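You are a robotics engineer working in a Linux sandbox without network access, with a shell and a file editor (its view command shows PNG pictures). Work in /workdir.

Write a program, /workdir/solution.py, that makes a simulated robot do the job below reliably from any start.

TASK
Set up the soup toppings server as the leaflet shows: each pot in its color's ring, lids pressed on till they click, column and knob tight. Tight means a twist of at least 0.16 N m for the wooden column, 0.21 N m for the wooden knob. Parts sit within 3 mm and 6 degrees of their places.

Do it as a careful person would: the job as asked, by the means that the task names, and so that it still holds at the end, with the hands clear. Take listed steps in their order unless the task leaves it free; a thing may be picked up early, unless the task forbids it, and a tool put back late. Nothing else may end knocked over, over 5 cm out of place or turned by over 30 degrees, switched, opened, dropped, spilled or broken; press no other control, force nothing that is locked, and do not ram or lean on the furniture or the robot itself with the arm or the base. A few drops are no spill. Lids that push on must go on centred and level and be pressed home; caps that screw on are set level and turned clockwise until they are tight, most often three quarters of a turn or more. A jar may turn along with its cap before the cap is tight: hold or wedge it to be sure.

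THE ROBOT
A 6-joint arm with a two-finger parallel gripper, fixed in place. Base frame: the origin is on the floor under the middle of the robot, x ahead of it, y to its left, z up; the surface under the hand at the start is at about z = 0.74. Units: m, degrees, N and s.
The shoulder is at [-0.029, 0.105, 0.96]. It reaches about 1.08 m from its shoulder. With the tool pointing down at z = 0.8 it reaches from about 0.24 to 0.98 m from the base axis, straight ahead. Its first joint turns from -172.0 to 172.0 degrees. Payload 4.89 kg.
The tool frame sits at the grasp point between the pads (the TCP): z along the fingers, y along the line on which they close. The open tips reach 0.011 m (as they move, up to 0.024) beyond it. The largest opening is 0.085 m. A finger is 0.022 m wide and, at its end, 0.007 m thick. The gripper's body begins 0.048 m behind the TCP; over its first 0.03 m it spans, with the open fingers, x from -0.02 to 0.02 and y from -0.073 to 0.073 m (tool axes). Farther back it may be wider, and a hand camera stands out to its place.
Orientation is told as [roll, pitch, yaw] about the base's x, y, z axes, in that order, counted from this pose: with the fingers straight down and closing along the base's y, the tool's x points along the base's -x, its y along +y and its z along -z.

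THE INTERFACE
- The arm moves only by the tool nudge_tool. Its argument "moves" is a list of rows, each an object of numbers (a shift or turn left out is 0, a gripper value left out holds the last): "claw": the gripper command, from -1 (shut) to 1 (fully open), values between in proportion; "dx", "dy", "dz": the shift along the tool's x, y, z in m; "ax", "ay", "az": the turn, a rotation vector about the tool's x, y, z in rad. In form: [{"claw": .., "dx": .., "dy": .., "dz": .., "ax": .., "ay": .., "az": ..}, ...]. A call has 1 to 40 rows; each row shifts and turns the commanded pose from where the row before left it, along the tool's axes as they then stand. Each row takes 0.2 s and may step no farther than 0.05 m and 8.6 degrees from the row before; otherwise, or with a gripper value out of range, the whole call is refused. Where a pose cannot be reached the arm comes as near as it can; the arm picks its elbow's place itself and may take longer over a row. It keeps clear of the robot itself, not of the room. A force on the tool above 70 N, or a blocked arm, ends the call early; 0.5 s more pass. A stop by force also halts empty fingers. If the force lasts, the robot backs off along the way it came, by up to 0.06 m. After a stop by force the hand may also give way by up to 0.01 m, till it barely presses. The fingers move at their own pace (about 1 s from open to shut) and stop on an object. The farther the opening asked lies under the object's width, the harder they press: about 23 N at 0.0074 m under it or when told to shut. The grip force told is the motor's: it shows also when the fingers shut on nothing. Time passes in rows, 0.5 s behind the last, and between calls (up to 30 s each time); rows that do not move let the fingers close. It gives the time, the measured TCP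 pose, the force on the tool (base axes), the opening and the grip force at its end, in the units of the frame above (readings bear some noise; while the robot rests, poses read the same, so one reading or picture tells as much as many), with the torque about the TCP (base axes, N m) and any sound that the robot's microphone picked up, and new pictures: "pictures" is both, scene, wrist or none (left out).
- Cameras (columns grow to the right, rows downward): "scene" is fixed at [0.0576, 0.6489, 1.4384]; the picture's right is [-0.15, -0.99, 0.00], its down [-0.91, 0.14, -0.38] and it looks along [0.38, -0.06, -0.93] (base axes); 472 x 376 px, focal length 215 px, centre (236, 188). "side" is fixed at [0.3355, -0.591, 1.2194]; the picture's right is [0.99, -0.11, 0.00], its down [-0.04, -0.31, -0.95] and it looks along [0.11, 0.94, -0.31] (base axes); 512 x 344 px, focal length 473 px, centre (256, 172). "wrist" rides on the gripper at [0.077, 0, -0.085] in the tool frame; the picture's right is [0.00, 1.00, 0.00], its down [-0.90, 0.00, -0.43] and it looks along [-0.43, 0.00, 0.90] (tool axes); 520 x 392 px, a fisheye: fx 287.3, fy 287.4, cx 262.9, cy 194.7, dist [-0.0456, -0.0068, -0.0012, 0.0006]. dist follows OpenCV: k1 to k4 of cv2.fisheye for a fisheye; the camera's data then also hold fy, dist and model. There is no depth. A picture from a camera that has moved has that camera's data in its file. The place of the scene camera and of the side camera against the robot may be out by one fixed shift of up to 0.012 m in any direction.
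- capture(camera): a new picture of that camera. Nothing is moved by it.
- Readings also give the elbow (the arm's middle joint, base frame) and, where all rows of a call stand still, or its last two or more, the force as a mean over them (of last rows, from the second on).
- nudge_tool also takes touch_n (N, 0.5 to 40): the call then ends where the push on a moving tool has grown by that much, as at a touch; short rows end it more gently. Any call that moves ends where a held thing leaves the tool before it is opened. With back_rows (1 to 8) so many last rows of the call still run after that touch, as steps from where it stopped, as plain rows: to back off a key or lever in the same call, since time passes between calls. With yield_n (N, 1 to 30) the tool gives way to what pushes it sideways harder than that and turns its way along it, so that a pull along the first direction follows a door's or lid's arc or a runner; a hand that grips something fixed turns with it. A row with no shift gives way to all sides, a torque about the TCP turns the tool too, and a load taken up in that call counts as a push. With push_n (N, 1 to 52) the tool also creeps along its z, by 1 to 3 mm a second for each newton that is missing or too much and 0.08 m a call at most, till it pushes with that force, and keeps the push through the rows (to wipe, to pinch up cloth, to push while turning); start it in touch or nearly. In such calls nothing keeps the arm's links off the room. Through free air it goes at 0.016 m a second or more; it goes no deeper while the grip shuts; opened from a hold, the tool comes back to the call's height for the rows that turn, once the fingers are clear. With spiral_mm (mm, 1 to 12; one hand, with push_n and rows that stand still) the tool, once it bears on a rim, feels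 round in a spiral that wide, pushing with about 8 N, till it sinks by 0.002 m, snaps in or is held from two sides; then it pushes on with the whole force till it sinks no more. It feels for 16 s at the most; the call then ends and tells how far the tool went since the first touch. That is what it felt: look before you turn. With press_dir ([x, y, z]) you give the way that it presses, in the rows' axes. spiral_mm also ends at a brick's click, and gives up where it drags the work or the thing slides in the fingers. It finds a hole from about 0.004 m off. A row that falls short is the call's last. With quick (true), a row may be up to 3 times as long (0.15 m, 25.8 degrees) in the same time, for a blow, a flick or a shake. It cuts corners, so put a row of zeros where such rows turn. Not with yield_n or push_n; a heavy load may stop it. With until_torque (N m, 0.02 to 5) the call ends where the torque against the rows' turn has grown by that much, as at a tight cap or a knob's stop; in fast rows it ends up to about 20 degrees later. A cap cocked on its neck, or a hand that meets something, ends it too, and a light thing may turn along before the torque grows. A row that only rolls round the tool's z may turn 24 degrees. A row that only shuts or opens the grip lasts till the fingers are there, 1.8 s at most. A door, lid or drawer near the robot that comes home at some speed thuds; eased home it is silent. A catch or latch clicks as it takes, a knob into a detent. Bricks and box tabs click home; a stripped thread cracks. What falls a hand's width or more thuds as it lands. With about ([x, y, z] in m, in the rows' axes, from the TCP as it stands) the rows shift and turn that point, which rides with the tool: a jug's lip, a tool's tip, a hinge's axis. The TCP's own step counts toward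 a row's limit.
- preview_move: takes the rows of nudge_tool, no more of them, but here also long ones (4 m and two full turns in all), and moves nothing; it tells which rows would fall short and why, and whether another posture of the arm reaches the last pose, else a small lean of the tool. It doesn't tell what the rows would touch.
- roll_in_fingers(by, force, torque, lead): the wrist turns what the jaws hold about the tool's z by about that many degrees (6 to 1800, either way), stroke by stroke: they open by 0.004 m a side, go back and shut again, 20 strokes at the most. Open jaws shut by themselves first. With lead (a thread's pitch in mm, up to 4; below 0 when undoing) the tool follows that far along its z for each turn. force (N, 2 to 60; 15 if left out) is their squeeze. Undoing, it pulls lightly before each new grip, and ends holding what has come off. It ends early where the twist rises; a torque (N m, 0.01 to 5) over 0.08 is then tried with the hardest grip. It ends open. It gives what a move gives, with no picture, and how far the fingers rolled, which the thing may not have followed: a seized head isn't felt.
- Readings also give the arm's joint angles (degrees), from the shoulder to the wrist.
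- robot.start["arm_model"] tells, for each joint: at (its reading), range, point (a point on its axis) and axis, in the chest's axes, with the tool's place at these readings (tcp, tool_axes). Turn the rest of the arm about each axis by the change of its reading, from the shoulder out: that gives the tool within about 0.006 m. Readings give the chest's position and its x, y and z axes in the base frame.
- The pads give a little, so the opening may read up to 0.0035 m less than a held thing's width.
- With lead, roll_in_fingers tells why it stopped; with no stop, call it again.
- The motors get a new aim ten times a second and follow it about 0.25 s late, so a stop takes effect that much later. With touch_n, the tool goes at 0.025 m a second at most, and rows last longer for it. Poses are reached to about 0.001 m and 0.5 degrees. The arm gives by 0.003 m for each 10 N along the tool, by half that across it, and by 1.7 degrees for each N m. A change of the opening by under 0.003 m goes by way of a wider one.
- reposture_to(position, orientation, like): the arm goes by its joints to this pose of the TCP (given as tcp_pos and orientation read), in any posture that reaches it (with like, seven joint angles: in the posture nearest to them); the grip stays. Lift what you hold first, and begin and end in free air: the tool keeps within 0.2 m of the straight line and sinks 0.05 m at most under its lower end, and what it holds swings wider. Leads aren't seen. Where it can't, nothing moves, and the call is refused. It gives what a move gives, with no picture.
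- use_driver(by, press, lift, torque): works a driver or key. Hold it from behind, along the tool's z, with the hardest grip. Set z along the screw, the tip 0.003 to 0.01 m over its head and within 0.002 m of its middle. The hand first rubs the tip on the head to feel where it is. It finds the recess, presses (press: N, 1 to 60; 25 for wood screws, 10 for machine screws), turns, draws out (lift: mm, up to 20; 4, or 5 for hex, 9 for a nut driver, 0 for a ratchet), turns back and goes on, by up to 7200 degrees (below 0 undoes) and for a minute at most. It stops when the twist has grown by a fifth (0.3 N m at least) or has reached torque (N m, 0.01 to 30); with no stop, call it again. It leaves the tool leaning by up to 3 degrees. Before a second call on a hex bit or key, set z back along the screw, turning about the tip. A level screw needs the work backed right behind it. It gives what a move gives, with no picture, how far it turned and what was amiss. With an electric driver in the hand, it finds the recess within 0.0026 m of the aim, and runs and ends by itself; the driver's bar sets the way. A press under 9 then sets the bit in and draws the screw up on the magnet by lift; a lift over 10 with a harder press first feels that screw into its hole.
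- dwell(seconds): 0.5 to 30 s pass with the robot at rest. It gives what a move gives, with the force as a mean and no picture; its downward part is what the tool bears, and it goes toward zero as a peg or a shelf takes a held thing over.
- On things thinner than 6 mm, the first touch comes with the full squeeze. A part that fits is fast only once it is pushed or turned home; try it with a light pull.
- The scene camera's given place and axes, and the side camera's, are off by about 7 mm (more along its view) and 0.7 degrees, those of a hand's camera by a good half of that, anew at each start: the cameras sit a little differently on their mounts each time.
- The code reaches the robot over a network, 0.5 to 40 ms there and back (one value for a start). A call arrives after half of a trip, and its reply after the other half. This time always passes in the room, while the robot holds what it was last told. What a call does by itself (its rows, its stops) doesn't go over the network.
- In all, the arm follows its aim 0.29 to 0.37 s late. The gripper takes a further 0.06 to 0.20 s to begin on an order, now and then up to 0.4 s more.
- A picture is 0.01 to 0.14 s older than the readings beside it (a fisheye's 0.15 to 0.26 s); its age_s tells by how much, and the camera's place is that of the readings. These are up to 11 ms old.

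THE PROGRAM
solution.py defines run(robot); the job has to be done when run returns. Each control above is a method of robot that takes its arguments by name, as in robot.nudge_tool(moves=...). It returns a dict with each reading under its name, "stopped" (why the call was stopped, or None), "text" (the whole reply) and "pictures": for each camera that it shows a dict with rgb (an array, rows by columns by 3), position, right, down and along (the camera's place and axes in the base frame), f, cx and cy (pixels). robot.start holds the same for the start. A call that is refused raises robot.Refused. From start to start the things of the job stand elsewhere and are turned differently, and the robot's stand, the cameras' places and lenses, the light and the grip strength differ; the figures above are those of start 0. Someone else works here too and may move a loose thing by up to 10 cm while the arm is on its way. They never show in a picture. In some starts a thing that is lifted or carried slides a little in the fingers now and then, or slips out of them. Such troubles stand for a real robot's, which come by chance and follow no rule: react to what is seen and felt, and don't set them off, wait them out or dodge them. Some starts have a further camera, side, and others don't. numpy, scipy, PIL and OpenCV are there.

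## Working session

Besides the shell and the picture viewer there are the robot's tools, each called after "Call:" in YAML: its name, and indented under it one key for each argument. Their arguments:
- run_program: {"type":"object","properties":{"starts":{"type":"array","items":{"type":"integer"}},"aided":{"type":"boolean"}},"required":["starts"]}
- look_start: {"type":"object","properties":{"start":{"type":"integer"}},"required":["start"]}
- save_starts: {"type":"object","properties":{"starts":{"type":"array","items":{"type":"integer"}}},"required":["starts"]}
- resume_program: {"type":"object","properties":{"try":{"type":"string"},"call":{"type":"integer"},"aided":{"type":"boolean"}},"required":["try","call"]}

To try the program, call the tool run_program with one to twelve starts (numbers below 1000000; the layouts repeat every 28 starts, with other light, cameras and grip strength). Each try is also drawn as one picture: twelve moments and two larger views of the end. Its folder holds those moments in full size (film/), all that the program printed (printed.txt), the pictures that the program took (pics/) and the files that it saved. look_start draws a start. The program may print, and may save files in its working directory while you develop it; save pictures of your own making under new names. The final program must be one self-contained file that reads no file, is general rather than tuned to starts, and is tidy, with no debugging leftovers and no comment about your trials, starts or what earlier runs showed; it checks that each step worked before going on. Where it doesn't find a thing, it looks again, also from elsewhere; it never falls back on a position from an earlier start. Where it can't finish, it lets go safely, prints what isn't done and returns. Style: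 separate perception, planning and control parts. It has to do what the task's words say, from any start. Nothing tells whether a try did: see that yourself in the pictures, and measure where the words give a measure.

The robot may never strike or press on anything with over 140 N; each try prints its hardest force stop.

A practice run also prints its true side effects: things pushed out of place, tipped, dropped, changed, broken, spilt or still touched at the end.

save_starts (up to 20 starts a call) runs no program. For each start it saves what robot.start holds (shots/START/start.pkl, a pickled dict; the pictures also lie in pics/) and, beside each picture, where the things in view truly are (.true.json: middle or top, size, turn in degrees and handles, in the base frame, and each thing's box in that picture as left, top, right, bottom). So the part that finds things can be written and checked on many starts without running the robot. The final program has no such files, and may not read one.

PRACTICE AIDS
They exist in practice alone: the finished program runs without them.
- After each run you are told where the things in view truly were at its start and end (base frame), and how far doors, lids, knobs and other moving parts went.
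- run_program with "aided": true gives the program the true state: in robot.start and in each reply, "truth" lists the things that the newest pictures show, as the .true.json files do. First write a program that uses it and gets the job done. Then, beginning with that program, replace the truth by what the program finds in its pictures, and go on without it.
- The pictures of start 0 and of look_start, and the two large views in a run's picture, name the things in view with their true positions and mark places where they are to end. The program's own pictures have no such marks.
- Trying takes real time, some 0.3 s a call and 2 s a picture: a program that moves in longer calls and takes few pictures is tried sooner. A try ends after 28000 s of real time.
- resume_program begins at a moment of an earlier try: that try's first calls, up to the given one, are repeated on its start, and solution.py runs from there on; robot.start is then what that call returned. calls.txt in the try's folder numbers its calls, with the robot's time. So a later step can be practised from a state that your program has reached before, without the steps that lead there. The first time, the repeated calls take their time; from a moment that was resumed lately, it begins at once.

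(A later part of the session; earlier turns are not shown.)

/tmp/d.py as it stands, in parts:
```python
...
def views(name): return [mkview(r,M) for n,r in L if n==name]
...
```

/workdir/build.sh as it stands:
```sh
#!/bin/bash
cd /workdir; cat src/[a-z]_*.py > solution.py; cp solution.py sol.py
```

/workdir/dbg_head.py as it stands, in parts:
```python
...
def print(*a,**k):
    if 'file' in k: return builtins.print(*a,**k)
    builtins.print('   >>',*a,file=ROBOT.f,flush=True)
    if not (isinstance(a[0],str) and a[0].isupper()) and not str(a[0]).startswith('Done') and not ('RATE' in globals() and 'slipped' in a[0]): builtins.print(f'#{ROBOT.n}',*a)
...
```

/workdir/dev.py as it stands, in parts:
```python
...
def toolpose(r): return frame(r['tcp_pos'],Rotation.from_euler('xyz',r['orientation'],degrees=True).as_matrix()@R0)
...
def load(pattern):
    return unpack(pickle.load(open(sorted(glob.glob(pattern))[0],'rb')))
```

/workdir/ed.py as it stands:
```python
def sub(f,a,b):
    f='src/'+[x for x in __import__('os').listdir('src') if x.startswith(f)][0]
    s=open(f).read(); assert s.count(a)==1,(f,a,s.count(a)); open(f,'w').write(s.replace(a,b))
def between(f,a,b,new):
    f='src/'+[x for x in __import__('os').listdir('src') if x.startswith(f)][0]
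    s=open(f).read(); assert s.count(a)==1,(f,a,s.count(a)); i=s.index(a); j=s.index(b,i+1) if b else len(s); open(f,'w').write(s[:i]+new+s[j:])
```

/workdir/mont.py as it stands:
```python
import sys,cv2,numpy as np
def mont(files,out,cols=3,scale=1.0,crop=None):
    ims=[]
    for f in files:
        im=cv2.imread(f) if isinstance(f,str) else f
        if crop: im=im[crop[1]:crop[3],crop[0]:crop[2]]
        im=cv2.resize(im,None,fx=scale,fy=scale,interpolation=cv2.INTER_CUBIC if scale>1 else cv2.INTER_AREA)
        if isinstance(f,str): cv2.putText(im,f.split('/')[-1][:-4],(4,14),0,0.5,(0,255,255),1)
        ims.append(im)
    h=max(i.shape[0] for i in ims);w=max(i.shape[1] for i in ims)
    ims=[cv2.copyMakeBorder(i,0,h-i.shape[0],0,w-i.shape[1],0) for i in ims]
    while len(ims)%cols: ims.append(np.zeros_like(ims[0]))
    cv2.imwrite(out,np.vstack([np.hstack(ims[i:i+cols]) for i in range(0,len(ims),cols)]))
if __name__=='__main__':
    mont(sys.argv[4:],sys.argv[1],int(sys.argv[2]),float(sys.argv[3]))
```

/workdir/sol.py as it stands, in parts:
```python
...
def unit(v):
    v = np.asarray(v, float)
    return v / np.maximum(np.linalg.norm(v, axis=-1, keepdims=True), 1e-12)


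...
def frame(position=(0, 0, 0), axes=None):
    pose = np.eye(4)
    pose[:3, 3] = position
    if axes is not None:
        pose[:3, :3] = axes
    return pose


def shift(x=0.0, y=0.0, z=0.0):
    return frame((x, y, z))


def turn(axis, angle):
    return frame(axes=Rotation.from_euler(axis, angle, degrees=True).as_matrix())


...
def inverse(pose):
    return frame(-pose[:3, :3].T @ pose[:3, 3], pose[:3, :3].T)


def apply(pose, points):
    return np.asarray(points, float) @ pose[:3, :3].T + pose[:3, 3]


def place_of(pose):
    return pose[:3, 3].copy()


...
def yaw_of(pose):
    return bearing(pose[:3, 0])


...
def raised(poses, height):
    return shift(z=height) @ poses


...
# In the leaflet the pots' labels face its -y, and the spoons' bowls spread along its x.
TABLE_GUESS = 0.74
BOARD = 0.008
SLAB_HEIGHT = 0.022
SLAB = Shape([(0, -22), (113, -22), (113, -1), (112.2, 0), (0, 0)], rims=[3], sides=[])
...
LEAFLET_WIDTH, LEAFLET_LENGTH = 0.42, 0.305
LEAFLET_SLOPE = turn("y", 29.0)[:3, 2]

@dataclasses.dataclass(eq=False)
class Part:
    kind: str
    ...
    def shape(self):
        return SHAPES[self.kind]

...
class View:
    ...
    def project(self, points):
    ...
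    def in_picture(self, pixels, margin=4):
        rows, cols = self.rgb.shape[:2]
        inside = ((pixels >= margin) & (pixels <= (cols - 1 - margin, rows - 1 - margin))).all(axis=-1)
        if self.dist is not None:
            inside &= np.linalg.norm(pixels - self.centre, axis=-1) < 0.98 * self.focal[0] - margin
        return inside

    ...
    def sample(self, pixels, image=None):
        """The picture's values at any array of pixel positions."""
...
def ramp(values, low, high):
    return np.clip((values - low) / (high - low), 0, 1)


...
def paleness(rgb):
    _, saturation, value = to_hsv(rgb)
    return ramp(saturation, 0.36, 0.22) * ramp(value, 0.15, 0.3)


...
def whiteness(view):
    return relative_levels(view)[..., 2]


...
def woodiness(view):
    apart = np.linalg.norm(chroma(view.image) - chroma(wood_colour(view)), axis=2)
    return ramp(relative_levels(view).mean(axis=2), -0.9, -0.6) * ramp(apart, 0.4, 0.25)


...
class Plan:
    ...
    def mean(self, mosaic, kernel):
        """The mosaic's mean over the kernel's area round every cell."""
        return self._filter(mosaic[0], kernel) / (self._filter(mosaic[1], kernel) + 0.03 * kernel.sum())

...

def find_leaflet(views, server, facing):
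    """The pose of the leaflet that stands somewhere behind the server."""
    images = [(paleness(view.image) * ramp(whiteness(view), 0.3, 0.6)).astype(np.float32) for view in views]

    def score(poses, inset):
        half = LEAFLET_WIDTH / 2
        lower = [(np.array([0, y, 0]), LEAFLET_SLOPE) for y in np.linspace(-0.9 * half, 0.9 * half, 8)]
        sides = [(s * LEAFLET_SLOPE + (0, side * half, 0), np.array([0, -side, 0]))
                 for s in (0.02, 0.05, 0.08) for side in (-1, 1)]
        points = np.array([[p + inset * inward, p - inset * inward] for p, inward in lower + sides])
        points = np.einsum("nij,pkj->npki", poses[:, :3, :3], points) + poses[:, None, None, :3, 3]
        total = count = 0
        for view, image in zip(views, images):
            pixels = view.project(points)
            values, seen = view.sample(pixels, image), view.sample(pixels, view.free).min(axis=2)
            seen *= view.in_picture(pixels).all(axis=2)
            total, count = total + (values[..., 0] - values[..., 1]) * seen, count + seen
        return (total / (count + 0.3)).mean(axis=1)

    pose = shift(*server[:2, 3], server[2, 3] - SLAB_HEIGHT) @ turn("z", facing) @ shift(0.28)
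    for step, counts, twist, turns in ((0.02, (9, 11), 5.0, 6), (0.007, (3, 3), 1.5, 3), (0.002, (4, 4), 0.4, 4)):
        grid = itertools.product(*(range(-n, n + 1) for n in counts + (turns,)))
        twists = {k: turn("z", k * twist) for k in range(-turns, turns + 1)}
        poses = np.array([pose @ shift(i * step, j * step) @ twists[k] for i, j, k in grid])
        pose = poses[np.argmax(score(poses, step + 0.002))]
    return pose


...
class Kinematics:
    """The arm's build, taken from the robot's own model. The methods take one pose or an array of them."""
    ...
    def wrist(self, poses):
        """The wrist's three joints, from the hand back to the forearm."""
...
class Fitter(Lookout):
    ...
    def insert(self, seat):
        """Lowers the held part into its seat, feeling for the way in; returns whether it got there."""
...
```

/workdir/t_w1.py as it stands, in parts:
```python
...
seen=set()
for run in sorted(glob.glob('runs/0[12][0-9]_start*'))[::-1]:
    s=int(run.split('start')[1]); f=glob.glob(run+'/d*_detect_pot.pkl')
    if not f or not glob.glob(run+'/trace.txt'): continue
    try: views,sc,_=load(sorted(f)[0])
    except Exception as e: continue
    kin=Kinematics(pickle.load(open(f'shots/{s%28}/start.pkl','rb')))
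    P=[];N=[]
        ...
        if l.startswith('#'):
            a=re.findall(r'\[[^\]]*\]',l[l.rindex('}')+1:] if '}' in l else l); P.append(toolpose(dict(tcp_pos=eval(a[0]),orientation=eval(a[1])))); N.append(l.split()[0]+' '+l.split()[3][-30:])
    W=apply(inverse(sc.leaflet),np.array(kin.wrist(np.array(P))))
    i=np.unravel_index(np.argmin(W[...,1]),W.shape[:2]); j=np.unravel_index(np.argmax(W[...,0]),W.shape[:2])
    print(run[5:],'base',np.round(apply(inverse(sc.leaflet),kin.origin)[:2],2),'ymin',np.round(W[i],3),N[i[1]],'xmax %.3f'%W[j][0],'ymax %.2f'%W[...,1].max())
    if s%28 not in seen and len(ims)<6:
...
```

View /workdir/v/v1.png

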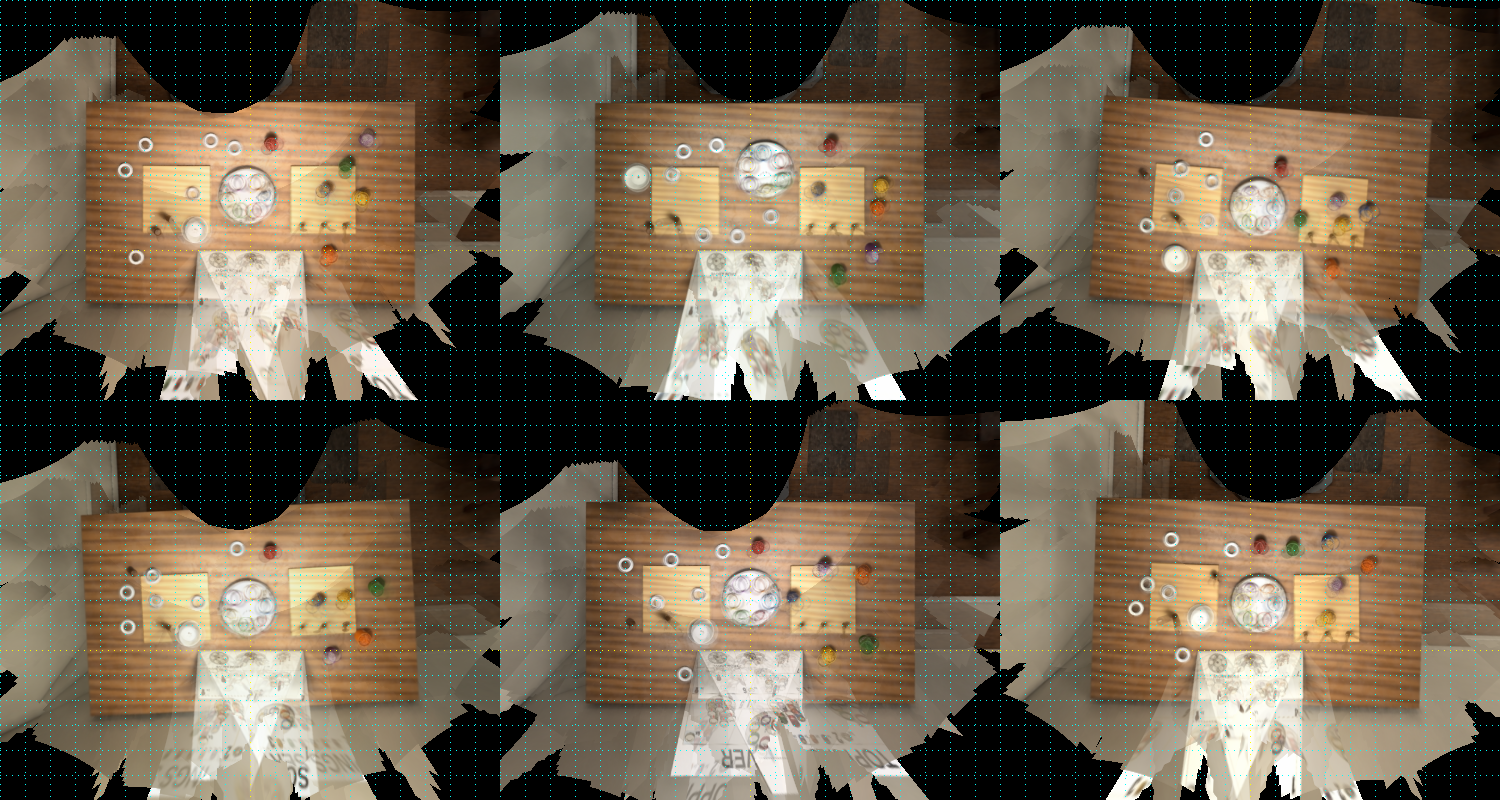

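```bash
cd /workdir; cp -r src src_bak22; cat ed.py; cat > /tmp/p1.py <<'EOF'
import sys; sys.path.insert(0,'/workdir')
from ed import *
between('e_','def find_leaflet(','@dataclasses.dataclass\nclass Look:','''def fit_border(views, images, pose, marks, stages):
    """The pose near the given one at which the images are highest inside a flat thing's border and lowest outside.

    marks are points on the border, each with its inward direction. Each stage of the search has
    a step, the counts of steps along x and y, an angle and the count of turns by that angle.
    """
    def score(poses, inset):
        points = np.array([[point + inset * np.array(inward), point - inset * np.array(inward)] for point, inward in marks])
        points = np.einsum("nij,pkj->npki", poses[:, :3, :3], points) + poses[:, None, None, :3, 3]
        total = count = 0
        for view, image in zip(views, images):
            pixels = view.project(points)
            values, seen = view.sample(pixels, np.float32(image)), view.sample(pixels, view.free).min(axis=2)
            seen *= view.in_picture(pixels).all(axis=2)
            total, count = total + (values[..., 0] - values[..., 1]) * seen, count + seen
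        return (total / (count + 0.3)).mean(axis=1)

    for step, counts, twist, turns in stages:
        grid = itertools.product(*(range(-n, n + 1) for n in counts + (turns,)))
        twists = {k: turn("z", k * twist) for k in range(-turns, turns + 1)}
        poses = np.array([pose @ shift(i * step, j * step) @ twists[k] for i, j, k in grid])
        pose = poses[np.argmax(score(poses, step + 0.002))]
    return pose


def find_leaflet(views, server, facing):
    """The pose of the leaflet that stands somewhere behind the server."""
    half = LEAFLET_WIDTH / 2
    marks = [(np.array([0, y, 0]), LEAFLET_SLOPE) for y in np.linspace(-0.9 * half, 0.9 * half, 8)]
    marks += [(s * LEAFLET_SLOPE + (0, side * half, 0), (0, -side, 0)) for s in (0.02, 0.05, 0.08) for side in (-1, 1)]
    images = [paleness(view.image) * ramp(whiteness(view), 0.3, 0.6) for view in views]
    guess = raised(frame(place_of(server)), -SLAB_HEIGHT) @ turn("z", facing) @ shift(0.28)
    stages = (0.02, (9, 11), 5.0, 6), (0.007, (3, 3), 1.5, 3), (0.002, (4, 4), 0.4, 4)
    return fit_border(views, images, guess, marks, stages)


def find_table_top(views, leaflet):
    """The pose of the table top's middle, with x toward its back, where the leaflet stands."""
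    half = np.array([TABLE_DEPTH, TABLE_WIDTH, 0]) / 2
    marks = [(half * (side * np.array(normal) + share * np.array(course)), -side * np.array(normal))
             for normal, course in itertools.permutations([(1, 0, 0), (0, 1, 0)])
             for side in (-1, 1) for share in (-0.9, -0.7, -0.5, 0.5, 0.7, 0.9)]
    stages = (0.025, (6, 8), 3.0, 5), (0.007, (4, 4), 0.8, 4)
    return fit_border(views, [woodiness(view) for view in views], leaflet @ shift(-TABLE_DEPTH / 4), marks, stages)


''')
sub('c_','TABLE_GUESS = 0.74\n','TABLE_GUESS = 0.74\nTABLE_DEPTH, TABLE_WIDTH = 0.80, 1.32\n')
EOF
python3 /tmp/p1.py; ./build.sh; cat > t_w2.py <<'EOF'
from dev import *
import re,time
ims=[];seen=set()
for run in sorted(glob.glob('runs/0[12][0-9]_start*'))[::-1]:
    s=int(run.split('start')[1]); f=glob.glob(run+'/d*_detect_pot.pkl')
    if not f or not glob.glob(run+'/trace.txt'): continue
    try: views,sc,_=load(sorted(f)[0])
    except Exception as e: continue
    if run[5:8]<'020' and s%28 in seen: continue
    t0=time.time(); T=find_table_top(views[:10],sc.leaflet); t0=time.time()-t0
    kin=Kinematics(pickle.load(open(f'shots/{s%28}/start.pkl','rb')))
    P=[];N=[]
    for l in open(run+'/trace.txt'):
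        if l.startswith('#'):
            a=re.findall(r'\[[^\]]*\]',l[l.rindex('}')+1:] if '}' in l else l); P.append(toolpose(dict(tcp_pos=eval(a[0]),orientation=eval(a[1])))); N.append(l.split()[0]+' '+l.split()[3][-30:])
    W=apply(inverse(T),np.array(kin.wrist(np.array(P))))
    i=np.unravel_index(np.argmin(W[...,1]),W.shape[:2]); j=np.unravel_index(np.argmax(W[...,0]),W.shape[:2])
    L=inverse(T)@sc.leaflet
    print(run[5:],'%.1fs'%t0,'leaf',np.round(place_of(L)[:2],3),round(yaw_of(L),1),'base',np.round(apply(inverse(T),kin.origin)[:2],2),'ymin',np.round(W[i],3),'xmax %.3f'%W[j][0],'ymax %.2f'%W[...,1].max())
    if s%28 not in seen:
        seen.add(s%28)
        x,y=np.meshgrid(np.arange(-.6,0.6,0.008),np.arange(-1.0,1.0,0.008),indexing='ij')
        pts=apply(T,np.dstack([x,y,0*x])); tot=0;cnt=0
        for v in views[:10]:
            px=v.project(pts); w=(v.sample(px,v.free)*v.in_picture(px)*unit(pts-v.eye)[...,2]**4)[...,None]; tot=tot+v.sample(px)*w; cnt=cnt+w
        im=(tot/(cnt+1e-6))[:,:,::-1].astype(np.uint8).copy()
        for k in (25,125): im[k,42:208:4]=(255,255,0)
        for k in (42,207): im[25:125:4,k]=(255,255,0)
        ims.append(im)
mont(ims,'v/v1.png',6)
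EOF
python3 t_w2.py
```

```text
def sub(f,a,b):
    f='src/'+[x for x in __import__('os').listdir('src') if x.startswith(f)][0]
    s=open(f).read(); assert s.count(a)==1,(f,a,s.count(a)); open(f,'w').write(s.replace(a,b))
def between(f,a,b,new):
    f='src/'+[x for x in __import__('os').listdir('src') if x.startswith(f)][0]
    s=open(f).read(); assert s.count(a)==1,(f,a,s.count(a)); i=s.index(a); j=s.index(b,i+1) if b else len(s); open(f,'w').write(s[:i]+new+s[j:])
022_start7 1.0s leaf [ 0.193 -0.003] -0.8 base [-0.64 -0.11] ymin [-0.257 -0.529  0.562] xmax 0.249 ymax 0.44
022_start10 1.0s leaf [ 0.189 -0.032] 0.0 base [-0.68 -0.02] ymin [-0.157 -0.706  0.292] xmax 0.101 ymax 0.50
021_start9 1.2s leaf [ 0.176 -0.027] 3.8 base [-0.68 -0.16] ymin [-0.044 -0.593  0.285] xmax 0.175 ymax 0.48
021_start8 1.1s leaf [ 0.168 -0.002] -3.0 base [-0.59 -0.02] ymin [-0.114 -0.502  0.264] xmax 0.194 ymax 0.63
021_start7 1.2s leaf [0.2 0. ] 0.0 base [-0.63 -0.12] ymin [ 0.045 -0.544  0.33 ] xmax 0.245 ymax 0.68
021_start19 1.4s leaf [ 0.186 -0.003] -0.8 base [-0.58 -0.12] ymin [-0.166 -0.519  0.56 ] xmax 0.250 ymax 0.48
021_start16 1.4s leaf [ 0.194 -0.024] 2.2 base [-0.68  0.02] ymin [-0.218 -0.518  0.347] xmax 0.171 ymax 0.49
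021_start15 1.0s leaf [0.156 0.036] 1.6 base [-0.64 -0.02] ymin [-0.227 -0.606  0.26 ] xmax 0.232 ymax 0.54
021_start13 1.0s leaf [0.182 0.009] 1.6 base [-0.64 -0.03] ymin [-0.041 -0.516  0.283] xmax 0.217 ymax 0.72
021_start11 1.0s leaf [ 0.2   -0.066] -0.6 base [-0.68 -0.13] ymin [-0.17  -0.629  0.512] xmax 0.201 ymax 0.42
020_start34 1.0s leaf [ 0.175 -0.016] -0.8 base [-0.69 -0.13] ymin [-0.073 -0.544  0.396] xmax 0.149 ymax 0.47
020_start33 1.0s leaf [ 0.186 -0.   ] -0.0 base [-0.64 -0.02] ymin [-0.093 -0.518  0.333] xmax 0.216 ymax 0.48
020_start32 1.0s leaf [ 0.193 -0.029] -0.0 base [-0.59 -0.02] ymin [-0.146 -0.514  0.374] xmax 0.247 ymax 0.51
020_start31 1.0s leaf [ 0.189 -0.   ] 0.0 base [-0.64 -0.02] ymin [-0.145 -0.51   0.361] xmax 0.219 ymax 0.51
020_start30 1.0s leaf [0.183 0.02 ] -1.6 base [-0.63 -0.01] ymin [-0.171 -0.509  0.333] xmax 0.235 ymax 0.59
020_start29 1.0s leaf [0.189 0.032] 0.0 base [-0.64 -0.01] ymin [-0.025 -0.523  0.299] xmax 0.219 ymax 0.49
020_start28 1.0s leaf [ 0.193 -0.014] 0.0 base [-0.64 -0.12] ymin [-0.231 -0.518  0.563] xmax 0.163 ymax 0.50
020_start27 1.0s leaf [ 0.193 -0.05 ] -0.0 base [-0.63 -0.01] ymin [-0.085 -0.523  0.461] xmax 0.237 ymax 0.48
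019_start14 1.2s leaf [0.2   0.011] -0.8 base [-0.64 -0.06] ymin [-0.011 -0.525  0.313] xmax 0.182 ymax 0.48
019_start12 1.2s leaf [ 0.164 -0.027] -0.8 base [-0.59 -0.18] ymin [-0.159 -0.547  0.563] xmax 0.213 ymax 0.43
017_start26 1.1s leaf [0.189 0.015] -0.8 base [-0.68 -0.03] ymin [-0.211 -0.538  0.399] xmax 0.181 ymax 0.49
017_start25 1.0s leaf [0.194 0.04 ] -0.8 base [-0.59 -0.02] ymin [-0.104 -0.492  0.563] xmax 0.261 ymax 0.49
017_start24 1.2s leaf [0.193 0.   ] 0.0 base [-0.64  0.03] ymin [-0.188 -0.484  0.559] xmax 0.208 ymax 0.51
017_start23 1.2s leaf [ 0.172 -0.017] 6.2 base [-0.58 -0.22] ymin [-0.165 -0.602  0.478] xmax 0.269 ymax 0.39
017_start22 1.1s leaf [0.182 0.039] 0.0 base [-0.64 -0.12] ymin [-0.189 -0.557  0.345] xmax 0.221 ymax 0.50
017_start21 1.6s leaf [ 0.168 -0.06 ] 3.0 base [-0.73  0.02] ymin [-0.157 -0.5    0.255] xmax 0.157 ymax 0.51
017_start20 1.9s leaf [0.164 0.093] 0.0 base [-0.63  0.03] ymin [-0.177 -0.516  0.399] xmax 0.242 ymax 0.50
017_start18 1.0s leaf [ 0.176 -0.025] 2.4 base [-0.64 -0.12] ymin [-0.154 -0.537  0.263] xmax 0.174 ymax 0.46
017_start17 1.1s leaf [0.16 0.03] 5.2 base [-0.64 -0.17] ymin [-0.225 -0.561  0.562] xmax 0.161 ymax 0.43
```

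View /workdir/v/v1.png

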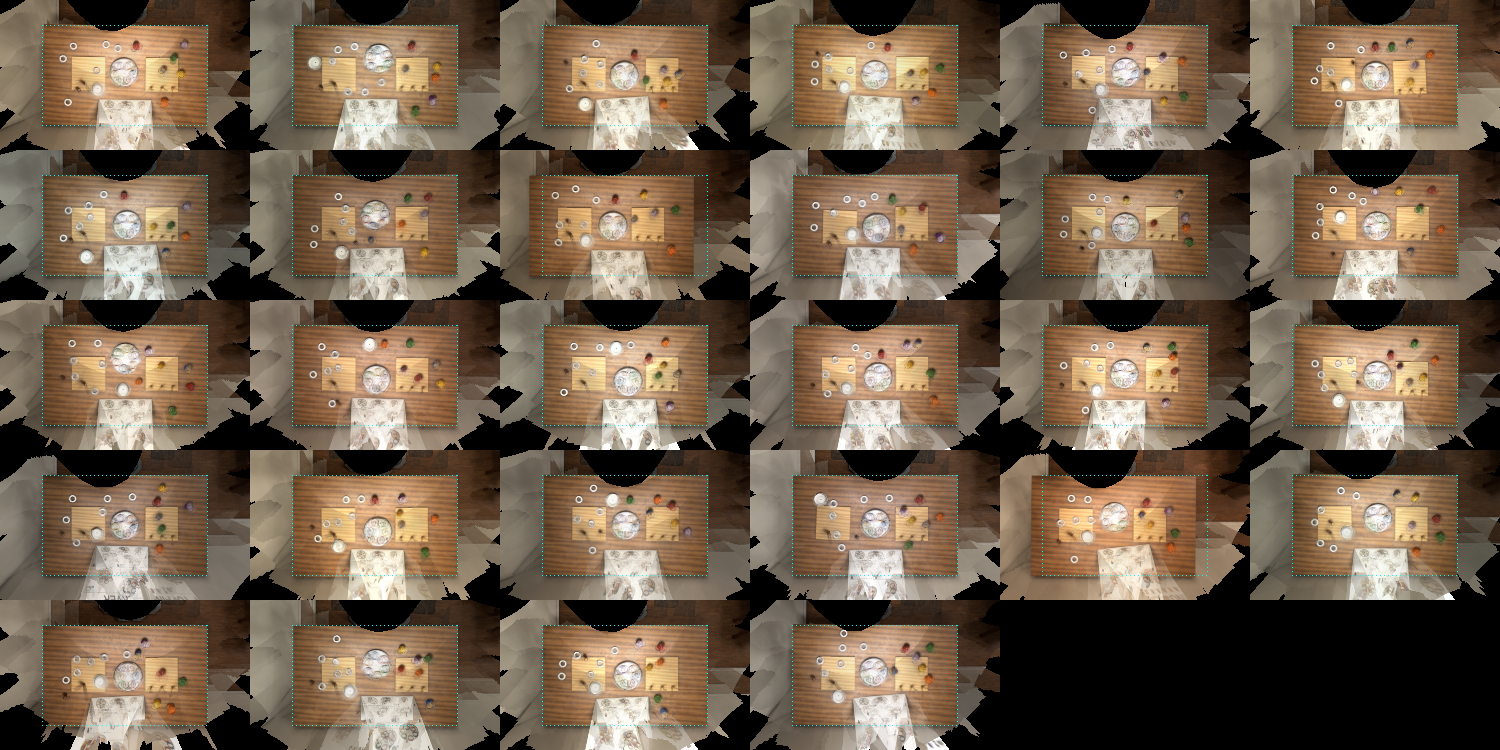

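```bash
cd /workdir; cat > /tmp/p1.py <<'EOF'
import sys; sys.path.insert(0,'/workdir')
from ed import *
sub('e_','''    return fit_border(views, [woodiness(view) for view in views], leaflet @ shift(-TABLE_DEPTH / 4), marks, stages)''',
'''    redness = [np.log(np.maximum(view.image[..., 0] - view.image[..., 1], 0) + 20) for view in views]
    return fit_border(views, redness, leaflet @ shift(-TABLE_DEPTH / 4), marks, stages)''')
EOF
python3 /tmp/p1.py; ./build.sh; python3 t_w2.py
```

```text
022_start7 1.1s leaf [0.193 0.   ] -0.0 base [-0.64 -0.12] ymin [-0.25  -0.533  0.562] xmax 0.249 ymax 0.44
022_start10 1.1s leaf [ 0.186 -0.036] 0.0 base [-0.69 -0.02] ymin [-0.16  -0.71   0.292] xmax 0.098 ymax 0.50
021_start9 1.1s leaf [ 0.171 -0.029] 4.6 base [-0.69 -0.18] ymin [-0.041 -0.598  0.285] xmax 0.169 ymax 0.47
021_start8 1.1s leaf [ 0.168 -0.009] -3.0 base [-0.59 -0.02] ymin [-0.114 -0.509  0.264] xmax 0.194 ymax 0.62
021_start7 0.7s leaf [ 0.193 -0.   ] 0.0 base [-0.64 -0.12] ymin [ 0.038 -0.544  0.33 ] xmax 0.238 ymax 0.68
021_start19 0.7s leaf [0.193 0.   ] -0.0 base [-0.57 -0.13] ymin [-0.152 -0.521  0.56 ] xmax 0.255 ymax 0.49
021_start16 0.8s leaf [ 0.193 -0.027] 1.4 base [-0.68  0.03] ymin [-0.128 -0.516  0.329] xmax 0.174 ymax 0.49
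021_start15 0.9s leaf [0.156 0.036] 1.6 base [-0.64 -0.02] ymin [-0.227 -0.606  0.26 ] xmax 0.232 ymax 0.54
021_start13 0.8s leaf [0.182 0.012] 1.6 base [-0.64 -0.02] ymin [-0.041 -0.513  0.283] xmax 0.217 ymax 0.73
021_start11 0.9s leaf [0.194 0.043] -0.8 base [-0.69 -0.02] ymin [-0.179 -0.518  0.512] xmax 0.194 ymax 0.53
020_start34 0.8s leaf [ 0.175 -0.013] -0.8 base [-0.69 -0.12] ymin [-0.073 -0.541  0.396] xmax 0.149 ymax 0.47
020_start33 0.9s leaf [0.193 0.   ] -0.0 base [-0.63 -0.02] ymin [-0.086 -0.518  0.333] xmax 0.223 ymax 0.48
020_start32 1.0s leaf [ 0.193 -0.036] -0.0 base [-0.59 -0.02] ymin [-0.146 -0.521  0.374] xmax 0.247 ymax 0.50
020_start31 0.9s leaf [ 0.193 -0.   ] 0.0 base [-0.64 -0.02] ymin [-0.141 -0.51   0.361] xmax 0.223 ymax 0.51
020_start30 0.8s leaf [0.175 0.023] -0.6 base [-0.64 -0.02] ymin [-0.169 -0.512  0.333] xmax 0.227 ymax 0.59
020_start29 0.8s leaf [0.193 0.032] 0.0 base [-0.63 -0.01] ymin [-0.021 -0.523  0.299] xmax 0.223 ymax 0.49
020_start28 0.7s leaf [ 0.193 -0.021] 0.0 base [-0.64 -0.13] ymin [-0.231 -0.525  0.563] xmax 0.163 ymax 0.49
020_start27 0.7s leaf [ 0.187 -0.047] 0.8 base [-0.64 -0.02] ymin [-0.085 -0.524  0.461] xmax 0.227 ymax 0.48
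019_start14 0.7s leaf [0.2   0.007] -0.0 base [-0.64 -0.07] ymin [-0.004 -0.532  0.313] xmax 0.181 ymax 0.47
019_start12 0.7s leaf [ 0.161 -0.027] -0.8 base [-0.59 -0.17] ymin [-0.162 -0.547  0.563] xmax 0.210 ymax 0.43
017_start26 0.7s leaf [0.182 0.015] -0.8 base [-0.69 -0.03] ymin [-0.218 -0.538  0.399] xmax 0.174 ymax 0.49
017_start25 0.7s leaf [0.194 0.036] -0.8 base [-0.59 -0.02] ymin [-0.104 -0.496  0.563] xmax 0.261 ymax 0.48
017_start24 0.7s leaf [0.193 0.   ] 0.0 base [-0.64  0.03] ymin [-0.188 -0.484  0.559] xmax 0.208 ymax 0.51
017_start23 0.7s leaf [0.165 0.081] 6.8 base [-0.59 -0.13] ymin [-0.166 -0.507  0.478] xmax 0.266 ymax 0.49
017_start22 0.8s leaf [0.185 0.046] 0.8 base [-0.63 -0.13] ymin [-0.177 -0.556  0.345] xmax 0.228 ymax 0.50
017_start21 0.8s leaf [ 0.165 -0.059] 3.0 base [-0.74  0.02] ymin [-0.16  -0.499  0.255] xmax 0.154 ymax 0.51
017_start20 0.7s leaf [0.154 0.093] 0.0 base [-0.64  0.03] ymin [-0.187 -0.516  0.399] xmax 0.232 ymax 0.50
017_start18 0.8s leaf [ 0.176 -0.025] 2.2 base [-0.64 -0.12] ymin [-0.157 -0.537  0.263] xmax 0.174 ymax 0.46
017_start17 0.7s leaf [0.16 0.03] 5.2 base [-0.64 -0.17] ymin [-0.225 -0.561  0.562] xmax 0.161 ymax 0.43
```

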